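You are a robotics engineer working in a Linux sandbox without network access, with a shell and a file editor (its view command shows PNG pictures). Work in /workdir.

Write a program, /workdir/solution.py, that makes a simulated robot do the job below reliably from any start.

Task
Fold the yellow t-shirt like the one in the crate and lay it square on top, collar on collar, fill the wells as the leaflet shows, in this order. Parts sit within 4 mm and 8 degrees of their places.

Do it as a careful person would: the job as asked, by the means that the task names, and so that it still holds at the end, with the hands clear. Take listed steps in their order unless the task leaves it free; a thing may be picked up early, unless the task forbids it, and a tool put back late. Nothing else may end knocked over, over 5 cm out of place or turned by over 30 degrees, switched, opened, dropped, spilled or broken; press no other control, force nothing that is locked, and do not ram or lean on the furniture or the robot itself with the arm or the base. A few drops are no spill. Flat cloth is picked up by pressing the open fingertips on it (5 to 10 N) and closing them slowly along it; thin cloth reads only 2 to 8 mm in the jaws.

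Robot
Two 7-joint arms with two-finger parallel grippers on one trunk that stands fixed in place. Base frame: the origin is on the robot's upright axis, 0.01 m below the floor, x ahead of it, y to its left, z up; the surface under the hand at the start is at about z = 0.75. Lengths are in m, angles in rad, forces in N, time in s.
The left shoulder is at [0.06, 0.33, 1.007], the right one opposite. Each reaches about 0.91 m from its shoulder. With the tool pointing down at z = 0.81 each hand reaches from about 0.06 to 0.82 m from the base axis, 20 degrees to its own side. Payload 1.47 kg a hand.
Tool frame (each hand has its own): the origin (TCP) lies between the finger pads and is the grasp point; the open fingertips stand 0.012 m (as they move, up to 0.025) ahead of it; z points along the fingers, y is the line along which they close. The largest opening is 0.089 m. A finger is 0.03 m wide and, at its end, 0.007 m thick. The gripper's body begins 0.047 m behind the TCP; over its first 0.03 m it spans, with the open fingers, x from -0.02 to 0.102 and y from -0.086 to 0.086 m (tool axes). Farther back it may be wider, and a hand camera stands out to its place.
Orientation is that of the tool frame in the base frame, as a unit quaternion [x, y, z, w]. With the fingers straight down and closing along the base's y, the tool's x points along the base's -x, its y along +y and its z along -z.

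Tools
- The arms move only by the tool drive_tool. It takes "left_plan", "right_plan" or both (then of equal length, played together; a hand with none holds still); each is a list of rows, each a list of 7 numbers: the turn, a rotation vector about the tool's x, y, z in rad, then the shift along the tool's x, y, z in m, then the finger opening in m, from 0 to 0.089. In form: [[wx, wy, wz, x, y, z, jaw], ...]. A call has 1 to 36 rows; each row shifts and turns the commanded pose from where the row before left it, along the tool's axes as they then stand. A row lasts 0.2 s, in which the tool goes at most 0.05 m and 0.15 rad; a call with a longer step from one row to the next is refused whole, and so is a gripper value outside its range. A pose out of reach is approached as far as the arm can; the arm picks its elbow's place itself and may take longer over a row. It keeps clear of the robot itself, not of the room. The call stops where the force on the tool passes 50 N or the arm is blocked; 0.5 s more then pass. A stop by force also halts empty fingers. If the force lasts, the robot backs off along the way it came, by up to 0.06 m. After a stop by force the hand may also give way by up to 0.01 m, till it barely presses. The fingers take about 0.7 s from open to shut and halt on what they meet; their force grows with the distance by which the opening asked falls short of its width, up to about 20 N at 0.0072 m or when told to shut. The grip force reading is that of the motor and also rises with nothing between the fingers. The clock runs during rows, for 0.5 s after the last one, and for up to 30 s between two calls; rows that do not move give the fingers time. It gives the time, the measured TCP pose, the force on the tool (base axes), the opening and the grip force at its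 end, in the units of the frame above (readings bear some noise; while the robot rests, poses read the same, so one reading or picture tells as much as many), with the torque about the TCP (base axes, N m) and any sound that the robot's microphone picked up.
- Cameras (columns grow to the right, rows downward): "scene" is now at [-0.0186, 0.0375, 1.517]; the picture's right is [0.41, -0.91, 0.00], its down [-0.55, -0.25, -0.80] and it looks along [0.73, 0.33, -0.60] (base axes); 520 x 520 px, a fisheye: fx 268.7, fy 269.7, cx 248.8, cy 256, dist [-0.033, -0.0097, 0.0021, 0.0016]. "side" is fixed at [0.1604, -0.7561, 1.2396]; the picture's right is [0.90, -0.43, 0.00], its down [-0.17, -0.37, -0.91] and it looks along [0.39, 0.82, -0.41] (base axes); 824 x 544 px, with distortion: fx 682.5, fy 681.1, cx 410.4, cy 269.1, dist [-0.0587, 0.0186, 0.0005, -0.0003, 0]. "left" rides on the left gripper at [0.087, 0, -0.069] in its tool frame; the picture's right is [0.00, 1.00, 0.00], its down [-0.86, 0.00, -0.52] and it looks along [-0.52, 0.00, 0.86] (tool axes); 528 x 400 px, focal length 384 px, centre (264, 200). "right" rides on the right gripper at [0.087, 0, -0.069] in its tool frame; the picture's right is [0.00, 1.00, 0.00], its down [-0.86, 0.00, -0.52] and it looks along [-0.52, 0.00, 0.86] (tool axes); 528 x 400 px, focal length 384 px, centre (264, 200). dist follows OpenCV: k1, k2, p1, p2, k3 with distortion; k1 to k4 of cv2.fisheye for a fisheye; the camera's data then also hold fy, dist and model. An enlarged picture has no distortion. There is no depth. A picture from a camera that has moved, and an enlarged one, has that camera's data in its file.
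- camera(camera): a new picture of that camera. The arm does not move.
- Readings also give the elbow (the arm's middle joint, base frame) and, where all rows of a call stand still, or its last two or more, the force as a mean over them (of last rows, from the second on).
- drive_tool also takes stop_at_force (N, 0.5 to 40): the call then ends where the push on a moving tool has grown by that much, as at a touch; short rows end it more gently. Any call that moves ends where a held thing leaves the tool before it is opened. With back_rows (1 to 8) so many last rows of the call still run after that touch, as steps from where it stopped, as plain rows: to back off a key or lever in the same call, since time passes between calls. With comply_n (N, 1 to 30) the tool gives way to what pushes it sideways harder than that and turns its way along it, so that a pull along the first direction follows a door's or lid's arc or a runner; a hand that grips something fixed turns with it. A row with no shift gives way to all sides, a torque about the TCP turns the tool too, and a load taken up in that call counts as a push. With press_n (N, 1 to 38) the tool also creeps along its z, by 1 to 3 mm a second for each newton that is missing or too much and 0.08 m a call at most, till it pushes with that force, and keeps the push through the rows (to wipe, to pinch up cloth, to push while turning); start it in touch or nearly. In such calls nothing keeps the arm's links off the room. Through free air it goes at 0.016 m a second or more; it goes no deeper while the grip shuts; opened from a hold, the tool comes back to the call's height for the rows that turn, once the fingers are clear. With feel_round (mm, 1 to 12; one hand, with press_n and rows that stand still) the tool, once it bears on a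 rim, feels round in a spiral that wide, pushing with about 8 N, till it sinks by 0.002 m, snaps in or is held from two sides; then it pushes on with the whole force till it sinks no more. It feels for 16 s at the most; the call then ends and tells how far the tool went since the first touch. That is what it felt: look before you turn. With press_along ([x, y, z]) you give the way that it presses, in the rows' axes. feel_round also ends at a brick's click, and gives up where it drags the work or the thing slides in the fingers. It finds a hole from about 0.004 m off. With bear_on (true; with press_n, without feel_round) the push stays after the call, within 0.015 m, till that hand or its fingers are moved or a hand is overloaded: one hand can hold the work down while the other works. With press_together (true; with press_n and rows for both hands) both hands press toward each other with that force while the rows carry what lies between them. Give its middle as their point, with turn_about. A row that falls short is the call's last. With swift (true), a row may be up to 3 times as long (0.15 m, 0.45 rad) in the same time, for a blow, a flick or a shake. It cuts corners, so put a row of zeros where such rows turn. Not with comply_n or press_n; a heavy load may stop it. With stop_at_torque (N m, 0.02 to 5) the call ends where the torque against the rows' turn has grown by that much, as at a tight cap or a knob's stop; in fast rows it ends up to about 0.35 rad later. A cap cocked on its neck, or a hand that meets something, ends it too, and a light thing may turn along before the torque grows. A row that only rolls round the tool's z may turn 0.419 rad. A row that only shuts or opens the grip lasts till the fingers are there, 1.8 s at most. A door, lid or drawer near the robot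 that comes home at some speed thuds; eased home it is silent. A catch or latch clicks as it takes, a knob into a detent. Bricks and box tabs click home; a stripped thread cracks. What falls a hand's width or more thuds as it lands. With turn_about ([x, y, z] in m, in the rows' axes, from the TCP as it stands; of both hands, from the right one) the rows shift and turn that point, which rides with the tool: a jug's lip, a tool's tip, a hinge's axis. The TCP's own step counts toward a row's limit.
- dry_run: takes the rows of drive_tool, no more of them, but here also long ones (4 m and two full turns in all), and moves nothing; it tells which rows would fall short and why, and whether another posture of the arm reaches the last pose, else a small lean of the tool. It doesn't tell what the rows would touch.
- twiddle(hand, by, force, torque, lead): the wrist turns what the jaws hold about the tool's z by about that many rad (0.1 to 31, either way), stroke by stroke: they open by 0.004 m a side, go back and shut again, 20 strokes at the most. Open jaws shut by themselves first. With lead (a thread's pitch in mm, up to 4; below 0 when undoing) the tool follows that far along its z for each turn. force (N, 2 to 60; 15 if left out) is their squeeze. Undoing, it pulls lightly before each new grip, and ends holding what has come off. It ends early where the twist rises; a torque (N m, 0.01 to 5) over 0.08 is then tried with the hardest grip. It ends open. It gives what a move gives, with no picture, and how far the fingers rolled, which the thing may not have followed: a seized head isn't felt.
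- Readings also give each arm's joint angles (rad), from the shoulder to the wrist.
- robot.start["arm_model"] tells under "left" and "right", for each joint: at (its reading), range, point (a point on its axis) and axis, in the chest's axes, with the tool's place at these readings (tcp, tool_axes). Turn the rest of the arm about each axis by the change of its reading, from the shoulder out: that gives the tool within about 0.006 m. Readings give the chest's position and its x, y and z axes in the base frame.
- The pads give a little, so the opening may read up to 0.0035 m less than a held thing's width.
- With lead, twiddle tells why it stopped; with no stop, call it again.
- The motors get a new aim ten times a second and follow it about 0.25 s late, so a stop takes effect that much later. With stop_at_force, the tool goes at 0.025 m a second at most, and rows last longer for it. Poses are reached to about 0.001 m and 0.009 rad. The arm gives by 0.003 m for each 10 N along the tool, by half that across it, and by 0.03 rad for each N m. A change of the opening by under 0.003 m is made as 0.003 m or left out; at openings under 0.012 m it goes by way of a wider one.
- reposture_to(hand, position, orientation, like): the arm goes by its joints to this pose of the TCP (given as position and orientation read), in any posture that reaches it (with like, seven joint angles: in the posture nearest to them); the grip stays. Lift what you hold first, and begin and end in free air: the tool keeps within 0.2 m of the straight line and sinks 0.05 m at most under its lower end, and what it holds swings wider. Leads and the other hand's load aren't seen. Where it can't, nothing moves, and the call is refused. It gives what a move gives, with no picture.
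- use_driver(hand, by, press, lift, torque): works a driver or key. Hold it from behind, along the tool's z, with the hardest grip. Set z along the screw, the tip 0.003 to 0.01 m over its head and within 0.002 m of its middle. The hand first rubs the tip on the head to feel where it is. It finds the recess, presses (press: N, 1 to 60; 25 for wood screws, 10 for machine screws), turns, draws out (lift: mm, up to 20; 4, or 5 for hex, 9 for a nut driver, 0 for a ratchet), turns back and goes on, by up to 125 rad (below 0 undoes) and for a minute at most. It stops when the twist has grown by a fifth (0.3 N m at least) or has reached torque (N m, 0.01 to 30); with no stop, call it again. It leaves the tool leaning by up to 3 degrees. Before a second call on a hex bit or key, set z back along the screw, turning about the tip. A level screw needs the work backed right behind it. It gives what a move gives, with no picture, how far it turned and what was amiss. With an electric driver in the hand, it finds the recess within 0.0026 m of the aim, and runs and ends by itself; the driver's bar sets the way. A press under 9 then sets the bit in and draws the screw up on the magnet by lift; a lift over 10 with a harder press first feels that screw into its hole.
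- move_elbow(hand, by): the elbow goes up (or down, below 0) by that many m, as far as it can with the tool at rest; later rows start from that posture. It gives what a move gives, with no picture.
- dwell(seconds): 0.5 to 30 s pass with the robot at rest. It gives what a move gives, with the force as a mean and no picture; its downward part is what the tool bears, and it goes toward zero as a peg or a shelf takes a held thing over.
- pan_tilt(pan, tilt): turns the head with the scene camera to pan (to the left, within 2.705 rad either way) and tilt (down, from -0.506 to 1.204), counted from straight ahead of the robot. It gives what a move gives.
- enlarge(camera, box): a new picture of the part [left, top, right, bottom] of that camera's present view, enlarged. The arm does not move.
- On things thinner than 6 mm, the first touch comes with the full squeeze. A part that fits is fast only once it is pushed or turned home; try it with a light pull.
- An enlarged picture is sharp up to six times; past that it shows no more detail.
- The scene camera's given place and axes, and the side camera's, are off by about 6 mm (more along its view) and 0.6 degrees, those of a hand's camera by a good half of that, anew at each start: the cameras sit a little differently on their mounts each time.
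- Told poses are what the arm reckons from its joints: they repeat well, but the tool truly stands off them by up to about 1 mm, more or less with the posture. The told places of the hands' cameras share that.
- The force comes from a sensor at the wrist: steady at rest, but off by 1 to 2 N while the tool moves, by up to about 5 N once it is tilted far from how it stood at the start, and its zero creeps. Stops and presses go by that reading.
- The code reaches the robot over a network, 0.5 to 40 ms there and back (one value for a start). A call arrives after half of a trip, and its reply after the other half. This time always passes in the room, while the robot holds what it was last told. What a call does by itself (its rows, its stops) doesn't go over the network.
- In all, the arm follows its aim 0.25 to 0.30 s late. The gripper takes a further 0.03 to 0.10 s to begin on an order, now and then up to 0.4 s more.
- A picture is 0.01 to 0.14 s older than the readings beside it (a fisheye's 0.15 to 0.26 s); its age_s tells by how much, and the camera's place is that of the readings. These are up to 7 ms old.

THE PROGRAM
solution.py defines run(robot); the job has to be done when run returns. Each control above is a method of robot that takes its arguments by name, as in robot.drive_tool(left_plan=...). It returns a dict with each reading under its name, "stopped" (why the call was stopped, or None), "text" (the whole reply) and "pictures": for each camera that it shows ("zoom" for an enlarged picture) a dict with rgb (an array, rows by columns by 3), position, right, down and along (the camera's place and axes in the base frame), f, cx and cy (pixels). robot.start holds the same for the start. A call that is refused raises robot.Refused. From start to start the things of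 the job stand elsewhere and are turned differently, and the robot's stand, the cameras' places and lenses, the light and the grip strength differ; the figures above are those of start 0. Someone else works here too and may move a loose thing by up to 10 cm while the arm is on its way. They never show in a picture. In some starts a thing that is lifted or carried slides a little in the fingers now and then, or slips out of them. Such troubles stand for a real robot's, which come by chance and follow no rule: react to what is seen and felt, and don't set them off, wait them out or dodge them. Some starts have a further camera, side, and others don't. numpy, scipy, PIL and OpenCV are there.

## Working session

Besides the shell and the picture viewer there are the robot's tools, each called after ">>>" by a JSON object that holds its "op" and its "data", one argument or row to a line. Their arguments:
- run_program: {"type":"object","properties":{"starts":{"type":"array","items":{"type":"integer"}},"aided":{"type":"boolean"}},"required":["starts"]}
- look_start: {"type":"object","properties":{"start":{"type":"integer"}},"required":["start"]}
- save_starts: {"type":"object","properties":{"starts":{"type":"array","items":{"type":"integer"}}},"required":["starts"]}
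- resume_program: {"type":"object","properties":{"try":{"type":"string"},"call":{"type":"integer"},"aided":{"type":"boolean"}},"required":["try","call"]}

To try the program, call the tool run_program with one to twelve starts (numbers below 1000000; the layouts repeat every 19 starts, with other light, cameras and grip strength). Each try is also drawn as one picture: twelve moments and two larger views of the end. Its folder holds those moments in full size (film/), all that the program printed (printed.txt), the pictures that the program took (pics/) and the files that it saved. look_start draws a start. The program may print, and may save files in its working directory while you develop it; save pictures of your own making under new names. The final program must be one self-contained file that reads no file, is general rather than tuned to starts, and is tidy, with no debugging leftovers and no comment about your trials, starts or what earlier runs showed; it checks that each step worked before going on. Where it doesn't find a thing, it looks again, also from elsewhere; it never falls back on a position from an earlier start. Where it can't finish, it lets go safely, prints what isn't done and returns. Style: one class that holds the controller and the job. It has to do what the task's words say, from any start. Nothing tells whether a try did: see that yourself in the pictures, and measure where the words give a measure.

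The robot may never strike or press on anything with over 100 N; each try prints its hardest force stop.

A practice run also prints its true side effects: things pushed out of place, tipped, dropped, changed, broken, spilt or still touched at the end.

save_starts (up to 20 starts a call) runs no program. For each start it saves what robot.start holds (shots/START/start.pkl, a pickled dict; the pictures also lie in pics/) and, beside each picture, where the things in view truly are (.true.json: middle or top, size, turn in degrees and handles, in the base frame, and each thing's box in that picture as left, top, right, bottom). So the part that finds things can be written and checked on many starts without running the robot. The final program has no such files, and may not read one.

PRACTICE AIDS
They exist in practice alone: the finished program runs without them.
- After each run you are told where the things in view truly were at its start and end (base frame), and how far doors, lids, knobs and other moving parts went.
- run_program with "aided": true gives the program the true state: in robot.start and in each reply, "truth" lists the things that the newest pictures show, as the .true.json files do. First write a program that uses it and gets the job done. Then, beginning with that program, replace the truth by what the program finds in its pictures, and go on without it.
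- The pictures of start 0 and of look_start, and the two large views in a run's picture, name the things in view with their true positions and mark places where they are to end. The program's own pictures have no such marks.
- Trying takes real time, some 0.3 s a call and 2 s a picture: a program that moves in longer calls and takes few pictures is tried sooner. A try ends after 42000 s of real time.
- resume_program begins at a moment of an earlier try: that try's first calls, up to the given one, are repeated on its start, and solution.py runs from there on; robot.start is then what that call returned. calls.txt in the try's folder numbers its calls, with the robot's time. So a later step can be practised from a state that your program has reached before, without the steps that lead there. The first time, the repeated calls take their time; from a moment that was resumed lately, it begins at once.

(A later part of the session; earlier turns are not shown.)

>>> {"op": "run_program", "data": {
  "starts": [7072,7129,3071,3072,3073,3074,3075,3076,3077,3078,3079,3080]
}}

```text
start 7072: the program ran to its end; ended at 2163 s after 1341 calls; force stops 0; side effects: none; picture: runs/066_start7072/film.png
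truly, at the start (base frame, m): yellow t-shirt middle [0.315, 0.659, 0.759], its own corners (two of the hem, then the upper outer ends) [[0.278, 0.613, 0.739], [0.279, 0.667, 0.735], [0.34, 0.635, 0.734], [0.245, 0.787, 0.74]], the middle of its top edge [0.332, 0.712, 0.735], 20% lying open; coffee tin middle [0.879, -0.063, 0.78], turned 116.0 degrees; honey jar middle [0.539, 0.326, 0.765], turned 33.0 degrees; nut tin middle [0.676, 0.035, 0.761], turned 122.0 degrees; soap carton middle [0.498, 0.24, 0.768], turned 46.0 degrees
truly, at the end (base frame, m): yellow t-shirt middle [0.737, 0.277, 0.78], its own corners (two of the hem, then the upper outer ends) [[0.82, 0.38, 0.78], [0.785, 0.314, 0.781], [0.732, 0.31, 0.767], [0.756, 0.241, 0.792]], the middle of its top edge [0.832, 0.326, 0.77], 21% lying open; coffee tin middle [0.787, 0.082, 0.788], turned 128.0 degrees; honey jar middle [0.842, 0.128, 0.773], turned 66.0 degrees; nut tin middle [0.897, 0.174, 0.769], turned 139.0 degrees; soap carton middle [0.955, 0.22, 0.776], turned 40.0 degrees
Trying again: the left arm falls short
The crate is packed.

start 7129: the program ran to its end; ended at 2530 s after 1649 calls; force stops 0; side effects: none; picture: runs/066_start7129/film.png
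truly, at the start (base frame, m): yellow t-shirt middle [0.251, 0.737, 0.764], its own corners (two of the hem, then the upper outer ends) [[0.214, 0.69, 0.743], [0.215, 0.744, 0.739], [0.276, 0.712, 0.739], [0.181, 0.864, 0.745]], the middle of its top edge [0.269, 0.789, 0.739], 20% lying open; coffee tin middle [0.815, 0.014, 0.785], turned 116.0 degrees; honey jar middle [0.475, 0.403, 0.77], turned 33.0 degrees; nut tin middle [0.612, 0.112, 0.766], turned 122.0 degrees; soap carton middle [0.434, 0.317, 0.773], turned 46.0 degrees
truly, at the end (base frame, m): yellow t-shirt middle [0.661, 0.328, 0.783], its own corners (two of the hem, then the upper outer ends) [[0.723, 0.411, 0.779], [0.721, 0.366, 0.776], [0.638, 0.401, 0.777], [0.689, 0.319, 0.784]], the middle of its top edge [0.754, 0.397, 0.768], 24% lying open; coffee tin middle [0.706, 0.13, 0.793], turned 122.0 degrees; honey jar middle [0.761, 0.176, 0.778], turned 49.0 degrees; nut tin middle [0.816, 0.223, 0.774], turned 138.0 degrees; soap carton middle [0.871, 0.27, 0.781], turned 40.0 degrees
Trying again: the halves do not lie on each other
The crate is packed.

start 3071: the program ran to its end; ended at 1058 s after 726 calls; force stops 0; side effects: none; picture: runs/066_start3071/film.png
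truly, at the start (base frame, m): yellow t-shirt middle [0.618, 0.437, 0.757], its own corners (two of the hem, then the upper outer ends) [[0.559, 0.428, 0.736], [0.597, 0.467, 0.732], [0.619, 0.402, 0.732], [0.654, 0.578, 0.737]], the middle of its top edge [0.667, 0.463, 0.732], 20% lying open; coffee tin middle [0.539, -0.23, 0.778], turned -155.0 degrees; honey jar middle [0.549, -0.112, 0.763], turned 104.0 degrees; nut tin middle [0.532, -0.397, 0.758], turned -76.0 degrees; soap carton middle [0.554, -0.036, 0.765], turned 80.0 degrees
truly, at the end (base frame, m): yellow t-shirt middle [0.732, -0.107, 0.772], its own corners (two of the hem, then the upper outer ends) [[0.815, -0.109, 0.774], [0.839, -0.128, 0.768], [0.768, -0.04, 0.77], [0.744, -0.164, 0.775]], the middle of its top edge [0.847, -0.093, 0.766], 25% lying open; coffee tin middle [0.64, -0.288, 0.786], turned -170.0 degrees; honey jar middle [0.713, -0.288, 0.771], turned 74.0 degrees; nut tin middle [0.786, -0.287, 0.766], turned -61.0 degrees; soap carton middle [0.858, -0.286, 0.773], turned 0.0 degrees
Trying again: the nut tin is not in the fingers
The crate is packed.

start 3072: the program ran to its end; ended at 1078 s after 717 calls; force stops 0; side effects: none; picture: runs/066_start3072/film.png
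truly, at the start (base frame, m): yellow t-shirt middle [0.67, 0.317, 0.757], its own corners (two of the hem, then the upper outer ends) [[0.611, 0.313, 0.736], [0.65, 0.349, 0.732], [0.669, 0.282, 0.731], [0.715, 0.456, 0.737]], the middle of its top edge [0.72, 0.341, 0.732], 21% lying open; coffee tin middle [0.466, -0.247, 0.778], turned -179.0 degrees; honey jar middle [0.444, -0.131, 0.763], turned -75.0 degrees; nut tin middle [0.41, -0.386, 0.758], turned -109.0 degrees; soap carton middle [0.461, -0.025, 0.765], turned 100.0 degrees; folded yellow t-shirt middle [0.664, -0.228, 0.749], turned -96.0 degrees; gift crate middle [0.663, -0.278, 0.748], turned -95.0 degrees
truly, at the end (base frame, m): yellow t-shirt middle [0.657, -0.224, 0.772], its own corners (two of the hem, then the upper outer ends) [[0.764, -0.213, 0.763], [0.739, -0.247, 0.775], [0.707, -0.198, 0.763], [0.679, -0.274, 0.773]], the middle of its top edge [0.771, -0.225, 0.771], 26% lying open; coffee tin middle [0.544, -0.398, 0.786], turned 166.0 degrees; honey jar middle [0.616, -0.403, 0.771], turned -105.0 degrees; nut tin middle [0.687, -0.411, 0.766], turned -63.0 degrees; soap carton middle [0.76, -0.417, 0.773], turned -5.0 degrees
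Trying again: stopped in row 10 (right hand): the held thing left the tool; the commanded pose is now the measured one
Trying again: the fingers do not get round the soap carton
Trying again: the fingers do not get round the soap carton
Trying again: the fingers do not get round the soap carton
The crate is packed.

start 3073: the program ran to its end; ended at 755 s after 507 calls; force stops 0; side effects: none; picture: runs/066_start3073/film.png
truly, at the start (base frame, m): yellow t-shirt middle [0.624, 0.377, 0.767], its own corners (two of the hem, then the upper outer ends) [[0.581, 0.337, 0.746], [0.589, 0.39, 0.742], [0.645, 0.349, 0.742], [0.572, 0.514, 0.748]], the middle of its top edge [0.648, 0.427, 0.742], 20% lying open; coffee tin middle [0.472, -0.267, 0.788], turned 8.0 degrees; honey jar middle [0.559, 0.149, 0.773], turned 93.0 degrees; nut tin middle [0.564, -0.444, 0.769], turned 86.0 degrees; soap carton middle [0.476, -0.149, 0.776], turned 85.0 degrees; gift crate middle [0.71, -0.198, 0.759], turned -92.0 degrees; folded yellow t-shirt middle [0.709, -0.148, 0.759], turned -93.0 degrees
truly, at the end (base frame, m): yellow t-shirt middle [0.693, -0.156, 0.781], its own corners (two of the hem, then the upper outer ends) [[0.803, -0.136, 0.778], [0.771, -0.181, 0.778], [0.745, -0.123, 0.774], [0.688, -0.19, 0.779]], the middle of its top edge [0.805, -0.162, 0.776], 27% lying open; coffee tin middle [0.597, -0.323, 0.796], turned -7.0 degrees; honey jar middle [0.669, -0.326, 0.781], turned 48.0 degrees; nut tin middle [0.742, -0.328, 0.777], turned 101.0 degrees; soap carton middle [0.815, -0.331, 0.784], turned -2.0 degrees
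The crate is packed.

start 3074: the program ran to its end; ended at 972 s after 651 calls; force stops 0; side effects: none; picture: runs/066_start3074/film.png
truly, at the start (base frame, m): yellow t-shirt middle [0.639, 0.482, 0.775], its own corners (two of the hem, then the upper outer ends) [[0.589, 0.45, 0.754], [0.607, 0.501, 0.75], [0.655, 0.451, 0.75], [0.611, 0.626, 0.756]], the middle of its top edge [0.672, 0.527, 0.75], 20% lying open; coffee tin middle [0.524, -0.252, 0.796], turned -132.0 degrees; honey jar middle [0.527, -0.061, 0.781], turned 51.0 degrees; nut tin middle [0.542, -0.396, 0.777], turned 108.0 degrees; soap carton middle [0.551, -0.134, 0.784], turned -106.0 degrees
truly, at the end (base frame, m): yellow t-shirt middle [0.699, -0.124, 0.793], its own corners (two of the hem, then the upper outer ends) [[0.764, -0.124, 0.79], [0.776, -0.117, 0.787], [0.73, -0.078, 0.786], [0.709, -0.176, 0.805]], the middle of its top edge [0.818, -0.112, 0.78], 24% lying open; coffee tin middle [0.633, -0.31, 0.804], turned -130.0 degrees; honey jar middle [0.705, -0.301, 0.789], turned 24.0 degrees; nut tin middle [0.775, -0.292, 0.785], turned 128.0 degrees; soap carton middle [0.848, -0.283, 0.792], turned -172.0 degrees
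Trying again: stopped in row 5 (right hand): the held thing left the tool; the commanded pose is now the measured one
The crate is packed.

start 3075: the program ran to its end; ended at 809 s after 533 calls; force stops 0; side effects: none; picture: runs/066_start3075/film.png
truly, at the start (base frame, m): yellow t-shirt middle [0.749, 0.433, 0.767], its own corners (two of the hem, then the upper outer ends) [[0.69, 0.421, 0.747], [0.726, 0.462, 0.743], [0.752, 0.398, 0.742], [0.777, 0.576, 0.748]], the middle of its top edge [0.796, 0.462, 0.743], 20% lying open; coffee tin middle [0.473, -0.254, 0.789], turned 105.0 degrees; honey jar middle [0.522, -0.085, 0.774], turned -67.0 degrees; nut tin middle [0.495, -0.425, 0.769], turned 93.0 degrees; soap carton middle [0.525, -0.177, 0.776], turned -113.0 degrees; gift crate middle [0.718, -0.262, 0.759], turned -96.0 degrees; folded yellow t-shirt middle [0.721, -0.213, 0.759], turned -96.0 degrees
truly, at the end (base frame, m): yellow t-shirt middle [0.71, -0.213, 0.782], its own corners (two of the hem, then the upper outer ends) [[0.827, -0.215, 0.776], [0.791, -0.234, 0.78], [0.747, -0.158, 0.779], [0.731, -0.256, 0.783]], the middle of its top edge [0.816, -0.222, 0.782], 26% lying open; coffee tin middle [0.6, -0.381, 0.797], turned 96.0 degrees; honey jar middle [0.672, -0.388, 0.782], turned -156.0 degrees; nut tin middle [0.744, -0.394, 0.777], turned 114.0 degrees; soap carton middle [0.816, -0.401, 0.784], turned 175.0 degrees
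The crate is packed.

start 3076: the program ran to its end; ended at 1451 s after 933 calls; force stops 0; side effects: none; picture: runs/066_start3076/film.png
truly, at the start (base frame, m): yellow t-shirt middle [0.127, 0.843, 0.776], its own corners (two of the hem, then the upper outer ends) [[0.09, 0.796, 0.755], [0.091, 0.85, 0.751], [0.152, 0.818, 0.751], [0.055, 0.97, 0.757]], the middle of its top edge [0.144, 0.896, 0.751], 20% lying open; coffee tin middle [0.547, 0.236, 0.797], turned -160.0 degrees; honey jar middle [0.353, 0.552, 0.782], turned 167.0 degrees; nut tin middle [0.412, 0.331, 0.778], turned 95.0 degrees; soap carton middle [0.717, 0.165, 0.785], turned -156.0 degrees; folded yellow t-shirt middle [0.599, 0.467, 0.768], turned -43.0 degrees; gift crate middle [0.637, 0.435, 0.768], turned -43.0 degrees
truly, at the end (base frame, m): yellow t-shirt middle [0.591, 0.451, 0.794], its own corners (two of the hem, then the upper outer ends) [[0.623, 0.569, 0.79], [0.68, 0.507, 0.801], [0.629, 0.375, 0.801], [0.644, 0.426, 0.808]], the middle of its top edge [0.669, 0.528, 0.792], 25% lying open; coffee tin middle [0.657, 0.267, 0.805], turned -160.0 degrees; honey jar middle [0.706, 0.32, 0.79], turned 122.0 degrees; nut tin middle [0.756, 0.373, 0.786], turned 107.0 degrees; soap carton middle [0.806, 0.426, 0.793], turned -132.0 degrees; folded yellow t-shirt middle [0.602, 0.466, 0.768], turned -45.0 degrees; gift crate middle [0.636, 0.435, 0.768], turned -43.0 degrees
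Trying again: the nut tin is not in the fingers
Trying again: stopped in row 4 (left hand): the arm was blocked (arm near the other arm); the commanded pose is now the measured one
The crate is packed.

start 3077: the program ran to its end; ended at 924 s after 614 calls; force stops 0; side effects: none; picture: runs/066_start3077/film.png
truly, at the start (base frame, m): yellow t-shirt middle [0.765, 0.374, 0.759], its own corners (two of the hem, then the upper outer ends) [[0.713, 0.346, 0.739], [0.734, 0.395, 0.735], [0.778, 0.342, 0.734], [0.75, 0.519, 0.74]], the middle of its top edge [0.801, 0.416, 0.735], 20% lying open; coffee tin middle [0.542, -0.307, 0.78], turned -84.0 degrees; honey jar middle [0.545, -0.045, 0.765], turned -33.0 degrees; nut tin middle [0.521, -0.49, 0.761], turned -94.0 degrees; soap carton middle [0.53, -0.183, 0.768], turned 57.0 degrees; gift crate middle [0.75, -0.266, 0.751], turned -95.0 degrees; folded yellow t-shirt middle [0.751, -0.216, 0.751], turned -95.0 degrees
truly, at the end (base frame, m): yellow t-shirt middle [0.74, -0.21, 0.774], its own corners (two of the hem, then the upper outer ends) [[0.839, -0.197, 0.777], [0.801, -0.244, 0.77], [0.805, -0.164, 0.77], [0.761, -0.237, 0.77]], the middle of its top edge [0.859, -0.208, 0.766], 28% lying open; coffee tin middle [0.626, -0.385, 0.788], turned -100.0 degrees; honey jar middle [0.698, -0.392, 0.773], turned -63.0 degrees; nut tin middle [0.769, -0.397, 0.769], turned -80.0 degrees; soap carton middle [0.843, -0.405, 0.776], turned -5.0 degrees
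Trying again: the honey jar is not in the fingers
The crate is packed.

start 3078: the program ran to its end; ended at 943 s after 624 calls; force stops 0; side effects: none; picture: runs/066_start3078/film.png
truly, at the start (base frame, m): yellow t-shirt middle [0.575, 0.616, 0.761], its own corners (two of the hem, then the upper outer ends) [[0.525, 0.582, 0.74], [0.542, 0.634, 0.737], [0.591, 0.585, 0.736], [0.545, 0.759, 0.742]], the middle of its top edge [0.607, 0.661, 0.737], 21% lying open; coffee tin middle [0.451, -0.128, 0.782], turned -78.0 degrees; honey jar middle [0.466, 0.19, 0.767], turned 127.0 degrees; nut tin middle [0.476, -0.235, 0.763], turned -69.0 degrees; soap carton middle [0.588, -0.361, 0.77], turned -87.0 degrees; gift crate middle [0.676, -0.042, 0.753], turned -85.0 degrees; folded yellow t-shirt middle [0.669, 0.007, 0.753], turned -85.0 degrees
truly, at the end (base frame, m): yellow t-shirt middle [0.659, 0.008, 0.775], its own corners (two of the hem, then the upper outer ends) [[0.766, 0.041, 0.773], [0.718, -0.026, 0.772], [0.686, 0.068, 0.772], [0.692, -0.033, 0.776]], the middle of its top edge [0.78, 0.022, 0.766], 29% lying open; coffee tin middle [0.581, -0.181, 0.79], turned -78.0 degrees; honey jar middle [0.653, -0.175, 0.775], turned 98.0 degrees; nut tin middle [0.725, -0.168, 0.771], turned -19.0 degrees; soap carton middle [0.798, -0.161, 0.778], turned 5.0 degrees
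Trying again: stopped in row 12 (right hand): the held thing left the tool; the commanded pose is now the measured one
The crate is packed.

start 3079: the program ran to its end; ended at 1053 s after 686 calls; force stops 0; side effects: none; picture: runs/066_start3079/film.png
truly, at the start (base frame, m): yellow t-shirt middle [0.558, 0.772, 0.775], its own corners (two of the hem, then the upper outer ends) [[0.511, 0.736, 0.754], [0.525, 0.788, 0.75], [0.576, 0.743, 0.75], [0.52, 0.913, 0.756]], the middle of its top edge [0.587, 0.82, 0.75], 20% lying open; coffee tin middle [0.46, 0.071, 0.796], turned -86.0 degrees; honey jar middle [0.518, 0.491, 0.781], turned -10.0 degrees; nut tin middle [0.436, -0.067, 0.776], turned 78.0 degrees; soap carton middle [0.466, 0.167, 0.783], turned -174.0 degrees; gift crate middle [0.66, 0.201, 0.766], turned -85.0 degrees
truly, at the end (base frame, m): yellow t-shirt middle [0.645, 0.245, 0.792], its own corners (two of the hem, then the upper outer ends) [[0.751, 0.273, 0.788], [0.761, 0.219, 0.786], [0.649, 0.266, 0.782], [0.668, 0.228, 0.795]], the middle of its top edge [0.751, 0.252, 0.791], 27% lying open; coffee tin middle [0.561, 0.061, 0.804], turned -86.0 degrees; honey jar middle [0.633, 0.067, 0.789], turned -56.0 degrees; nut tin middle [0.705, 0.07, 0.784], turned 107.0 degrees; soap carton middle [0.776, 0.076, 0.791], turned -176.0 degrees
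The crate is packed.

start 3080: the program ran to its end; ended at 873 s after 569 calls; force stops 0; side effects: none; picture: runs/066_start3080/film.png
truly, at the start (base frame, m): yellow t-shirt middle [0.602, 0.454, 0.759], its own corners (two of the hem, then the upper outer ends) [[0.548, 0.428, 0.738], [0.572, 0.476, 0.734], [0.614, 0.421, 0.733], [0.592, 0.599, 0.739]], the middle of its top edge [0.64, 0.494, 0.734], 20% lying open; coffee tin middle [0.542, -0.254, 0.78], turned 74.0 degrees; honey jar middle [0.542, 0.045, 0.765], turned -117.0 degrees; nut tin middle [0.546, -0.369, 0.76], turned -167.0 degrees; soap carton middle [0.532, -0.102, 0.767], turned -70.0 degrees; folded yellow t-shirt middle [0.753, -0.124, 0.751], turned -89.0 degrees; gift crate middle [0.757, -0.174, 0.75], turned -89.0 degrees
truly, at the end (base frame, m): yellow t-shirt middle [0.745, -0.126, 0.774], its own corners (two of the hem, then the upper outer ends) [[0.835, -0.1, 0.776], [0.847, -0.131, 0.779], [0.797, -0.09, 0.772], [0.762, -0.194, 0.778]], the middle of its top edge [0.857, -0.13, 0.777], 26% lying open; coffee tin middle [0.654, -0.304, 0.788], turned 59.0 degrees; honey jar middle [0.725, -0.302, 0.773], turned -145.0 degrees; nut tin middle [0.797, -0.298, 0.768], turned -166.0 degrees; soap carton middle [0.869, -0.297, 0.775], turned -178.0 degrees
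The crate is packed.
```

```bash
cd /workdir && python dev/meas.py 'runs/066_*' 6; cat dev/meas.py | head -70
```

```text
"""meas.py RUNGLOB cols : silhouettes of the laid shirt and measures"""
import sys,glob,cv2,numpy as np,pickle,os
sys.path.insert(0,'/workdir/dev')
from stage import *
C=0.001
def silhouette(b,sh,frame,z,hx=0.17,hy=0.16,core=(0.085,0.07),outer=(0.145,0.135)):
    P=grid((-hx,-hy),(hx,hy),C);XY=outward(frame,P);tot=cnt=0
    for s in sh:
        w=b.sample(s,cv2.distanceTransform(np.pad(b.unhidden(s)[1:-1,1:-1],1).astype(np.uint8),cv2.DIST_L2,3),at(XY,z)).astype(float)**10
        tot=tot+w[...,None]*b.sample(s,s['rgb'],at(XY,z));cnt=cnt+w
    im=(tot/np.maximum(cnt,1e-9)[...,None]).astype(np.uint8)
    L=np.log(cv2.GaussianBlur(im,(0,0),1)+4.0);y=L@[-1.5,2.5,-1]
    f=np.dstack([np.clip(128+300*(y-0.25),0,255),np.clip(128+600*(L[...,1]-L[...,0]+0.1),0,255),np.clip(im[...,1]*0.3,0,255)]).astype(np.uint8)
    inner=(abs(P)<core).all(-1);ref=np.median(y[inner])
    m=np.where(y>ref-0.2,cv2.GC_PR_FGD,cv2.GC_PR_BGD).astype(np.uint8);m[inner&(abs(y-ref)<0.15)]=cv2.GC_FGD;m[(abs(P)>outer).any(-1)]=cv2.GC_BGD
    cv2.grabCut(f,m,None,np.zeros((1,65)),np.zeros((1,65)),3,cv2.GC_INIT_WITH_MASK)
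    k=((m==cv2.GC_FGD)|(m==cv2.GC_PR_FGD)|inner).astype(np.uint8)
    k=binary_fill_holes(blobs(cv2.morphologyEx(cv2.morphologyEx(k,cv2.MORPH_CLOSE,disc(3)),cv2.MORPH_OPEN,disc(2)))[0])
    return im,k,P
def measures(k,P):
    p=P[k];lo,hi=p.min(0),p.max(0)
    (_,_),(a,c),ang=cv2.minAreaRect((p/C).astype(np.float32))
    rows,colsn=k.sum(1),k.sum(0)
    bx=P[rows>0.5*rows.max(),0,0];by=P[0,colsn>0.5*colsn.max(),1]
    out=np.array([hi[0]-bx.max(),bx.min()-lo[0],hi[1]-by.max(),by.min()-lo[1]])
    return dict(L=hi[0]-lo[0],W=hi[1]-lo[1],bL=np.ptp(bx),bW=np.ptp(by),far=hi[0],near=lo[0],left=hi[1],right=lo[1],fill=k.sum()/(a*c),oF=out[0],oN=out[1],oL=out[2],oR=out[3])
if __name__=='__main__':
  cols=int(sys.argv[2]);ims=[];T=[]
  for pat in sys.argv[1].split(','):
    for d in sorted(glob.glob('/workdir/runs/'+pat)):
        st=stages(d)
        if not st: continue
        b,obs,pk,sh=st
        im,k,P=silhouette(b,sh,b.pile(),0.036);M=measures(k,P)
        cl=b.bench[b.cloth_in(obs[-1])];fr,sz=b.box(cl);M['sW']=sz[1];q=inward(fr,cl)
        for nm,x in(('s-.15',-0.15),('s-.05',-0.05),('s.03',0.03),('s.1',0.1),('s.2',0.2)): M[nm]=np.ptp(np.append(q[abs(q[:,0]-x)<0.004,1],0))
        M['pL'],M['pW']=b.box(b.bench[b.cloth_in(pk[-1])])[1]
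        if not T: print('     ',' '.join('%5s'%n for n in M))
        print(d.split('start')[-1].rjust(5),' '.join('%5.0f'%(1000*v) for v in M.values()));T.append(list(M.values()))
        im=im.copy();im[k&~(cv2.erode(k.astype(np.uint8),disc(1))>0)]=255,0,255
        im=np.ascontiguousarray(im[::-1,::-1,::-1]);cv2.putText(im,d.split('start')[-1],(3,16),0,0.6,(255,0,255),2);ims.append(im)
  print(' mean',' '.join('%5.0f'%(1000*v) for v in np.mean(T,0)));print('   sd',' '.join('%5.0f'%(1000*v) for v in np.std(T,0)))
  ims+=[0*ims[0]]*(-len(ims)%cols)
  cv2.imwrite('/workdir/tmp/a.png',np.vstack([np.hstack(ims[i:i+cols]) for i in range(0,len(ims),cols)]))
numpy/_core/fromnumeric.py:3860: RuntimeWarning: Mean of empty slice.
  return _methods._mean(a, axis=axis, dtype=dtype,
numpy/_core/_methods.py:144: RuntimeWarning: invalid value encountered in scalar divide
  ret = ret.dtype.type(ret / rcount)
Traceback (most recent call last):
  File "/workdir/dev/meas.py", line 42, in <module>
    print(' mean',' '.join('%5.0f'%(1000*v) for v in np.mean(T,0)));print('   sd',' '.join('%5.0f'%(1000*v) for v in np.std(T,0)))
                                                     ~~~~~~~^^^^^
TypeError: 'numpy.float64' object is not iterable
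```

```bash
cd /workdir; head -30 dev/replay.py; head -25 dev/stage.py; ls runs/064_start3059 | head; ls runs/066_start3071 | head; nproc
```

```text
"""replay(dir): a Packer that has redone the survey on a clean run's pictures (cached); b.S = all balanced shots, b.i = next index"""
import sys,glob,os,pickle
sys.path.insert(0,'/workdir/dev')
from stage import *
class Replay(Packer):
    V={}
    def note(self,*a): pass
    def snap(self,*a): pass
    def park(self,*h): pass
    def look(self,h,*a,**k):
        s=self.S[self.i];self.i+=1
        assert s['hand']==h,(s['name'],h)
        return s
def replay(d,most=260):
    b=Replay(R);d='/workdir/runs/'+d.split('/')[-1]
    F=sorted(glob.glob(d+'/pics/*t.png'),key=lambda f:int(f.split('/')[-1].split('_')[0]))
    F=[f for f in F if int(f.split('/')[-1].split('_')[0])>0][:most];b.S=[]
    for n,f in enumerate(F):
        s=shot(f);s['hand']=s['name'].split('_')[1];b.jaw={h:WIDE if n<24 else 0 for h in HANDS};b.S.append(b.balanced(s))
    b.i=0;c='/workdir/tmp/rp_'+d.split('/')[-1]+'.pkl'
    if os.path.exists(c): b.__dict__.update(pickle.load(open(c,'rb')))
    else:
        b.survey();pickle.dump({k:getattr(b,k) for k in('origin','axes','mount','crate','i')},open(c,'wb'))
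    return b
def one(d):
    cv2.setNumThreads(1)
    try: b=replay(d,30);return d[-13:],b.i,np.round(b.crate,3)
    except Exception as e: return d,repr(e)
if __name__=='__main__':
    from multiprocessing import Pool
"""stage.py RUNGLOB cols [n] : (n views before the strip) strip | packet | pile, rectified, from the program's own pictures"""
import sys,glob,json,cv2,numpy as np
sys.path.insert(0,'/workdir/dev')
from sol import *
def shot(f):
    j=json.load(open(f[:-3]+'json'))
    return dict(hand='left',name=f.split('/')[-1][:-4],rgb=cv2.imread(f)[...,::-1].copy(),f=j['f'],position=np.array(j['position']),centre=np.array([j['cx'],j['cy']])-0.5,axes=np.array([j['right'],j['down'],j['along']]).T)
class R: start={}
def view(b,sh,frame,hx,hy,z,cell,box=True):
    XY=outward(frame,grid((-hx,-hy),(hx,hy),cell));tot=cnt=0
    for s in sh:
        w=b.sample(s,cv2.distanceTransform(np.pad(b.unhidden(s)[1:-1,1:-1],1).astype(np.uint8),cv2.DIST_L2,3),at(XY,z)).astype(float)**10
        tot=tot+w[...,None]*b.sample(s,s['rgb'],at(XY,z));cnt=cnt+w
    im=np.ascontiguousarray((tot/np.maximum(cnt,1e-9)[...,None]).astype(np.uint8)[::-1,::-1,::-1])
    cv2.rectangle(im,*[((np.array([hy,hx])+s*np.array([PILE[3]/2,PILE[2]/2 if box else 1]))/cell).astype(int).tolist() for s in(-1,1)],(0,160,0),1)
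    return im
def stages(d):
    F=sorted([f for f in glob.glob(d+'/pics/*t.png')],key=lambda f:int(f.split('/')[-1].split('_')[0]));S=[shot(f) for f in F]
    b=Packer(R);best=None
    for i in range(len(S)-1):
        a,c=[s['position']+0.45*s['axes'][:,2] for s in S[i:i+2]]
        if norm(a-c)<0.012 and 0.2<S[i]['axes'][:,0]@S[i+1]['axes'][:,0]<0.55 and abs(S[i]['axes'][2,2]-S[i+1]['axes'][2,2])<0.15: best=i,(a+c)/2
    if not best: return None
    i,p=best;b.origin=p-[0,0,0.043];sh=S[i:i+2]
    c=b.find_crate(sh,np.array([0,-0.05,0.]),0.08,1.0,0.003)[0];c=b.find_crate(sh,c,0.012,0.024,0.001)[0]
calls.txt
film
film.png
pics
printed.txt
solution.py
calls.txt
film
film.png
pics
printed.txt
solution.py
2
```

```bash
cd /workdir && python dev/meas.py '066_*' 6
```

```text
          L     W    bL    bW   far  near  left right  fill    oF    oN    oL    oR    sW s-.15 s-.05  s.03   s.1   s.2    pL    pW
 3071   244   213   233   208   118  -126   105  -108   935     7     4     2     3   185   178   190   188   164   136   234   195
 3072   244   224   225   210   125  -119   112  -112   881    14     5     2    12   185   176   192   180   160   136   217   194
 3073   239   238   231   222   115  -124   109  -129   929     4     4     8     8   192   176   196   196   172   140   223   203
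 3074   248   207   235   199   126  -122   102  -105   907    11     2     6     2   186   180   190   182   166   146   249   190
 3075   249   216   234   206   124  -125   102  -114   903    12     3     5     5   188   184   190   192   164   130   223   203
 3076   287   244   284   244   144  -143   124  -120   987     1     2     0     0   166   140   156   172   166     0   220   185
 3077   250   231   232   222   130  -120   114  -117   895    15     3     2     7   181   170   186   182   166   140   229   200
 3078   251   237   231   227   131  -120   108  -129   885    19     1     2     8   188   168   188   170   174   152   250   210
 3079   238   232   223   220   126  -112   114  -118   904    13     2     9     3   193   186   194   160   158   138   235   196
 3080   237   219   227   206   120  -117    99  -120   905     7     3     4     9   184   170   186   190   164   134   232   193
 7072   262   219   231   196   140  -122    96  -123   842    25     6     4    19   178   160   182   174   164     0   229   186
 7129   238   203   230   197   118  -120    97  -106   932     5     3     3     3   179   165   181   173   161     0   240   185
 mean   249   224   235   213   126  -122   107  -117   909    11     3     4     7   184   171   186   180   165   104   232   195
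   sd    13    12    15    14     8     7     8     8    34     6     1     3     5     7    12    10    10     4    61    10     8
```

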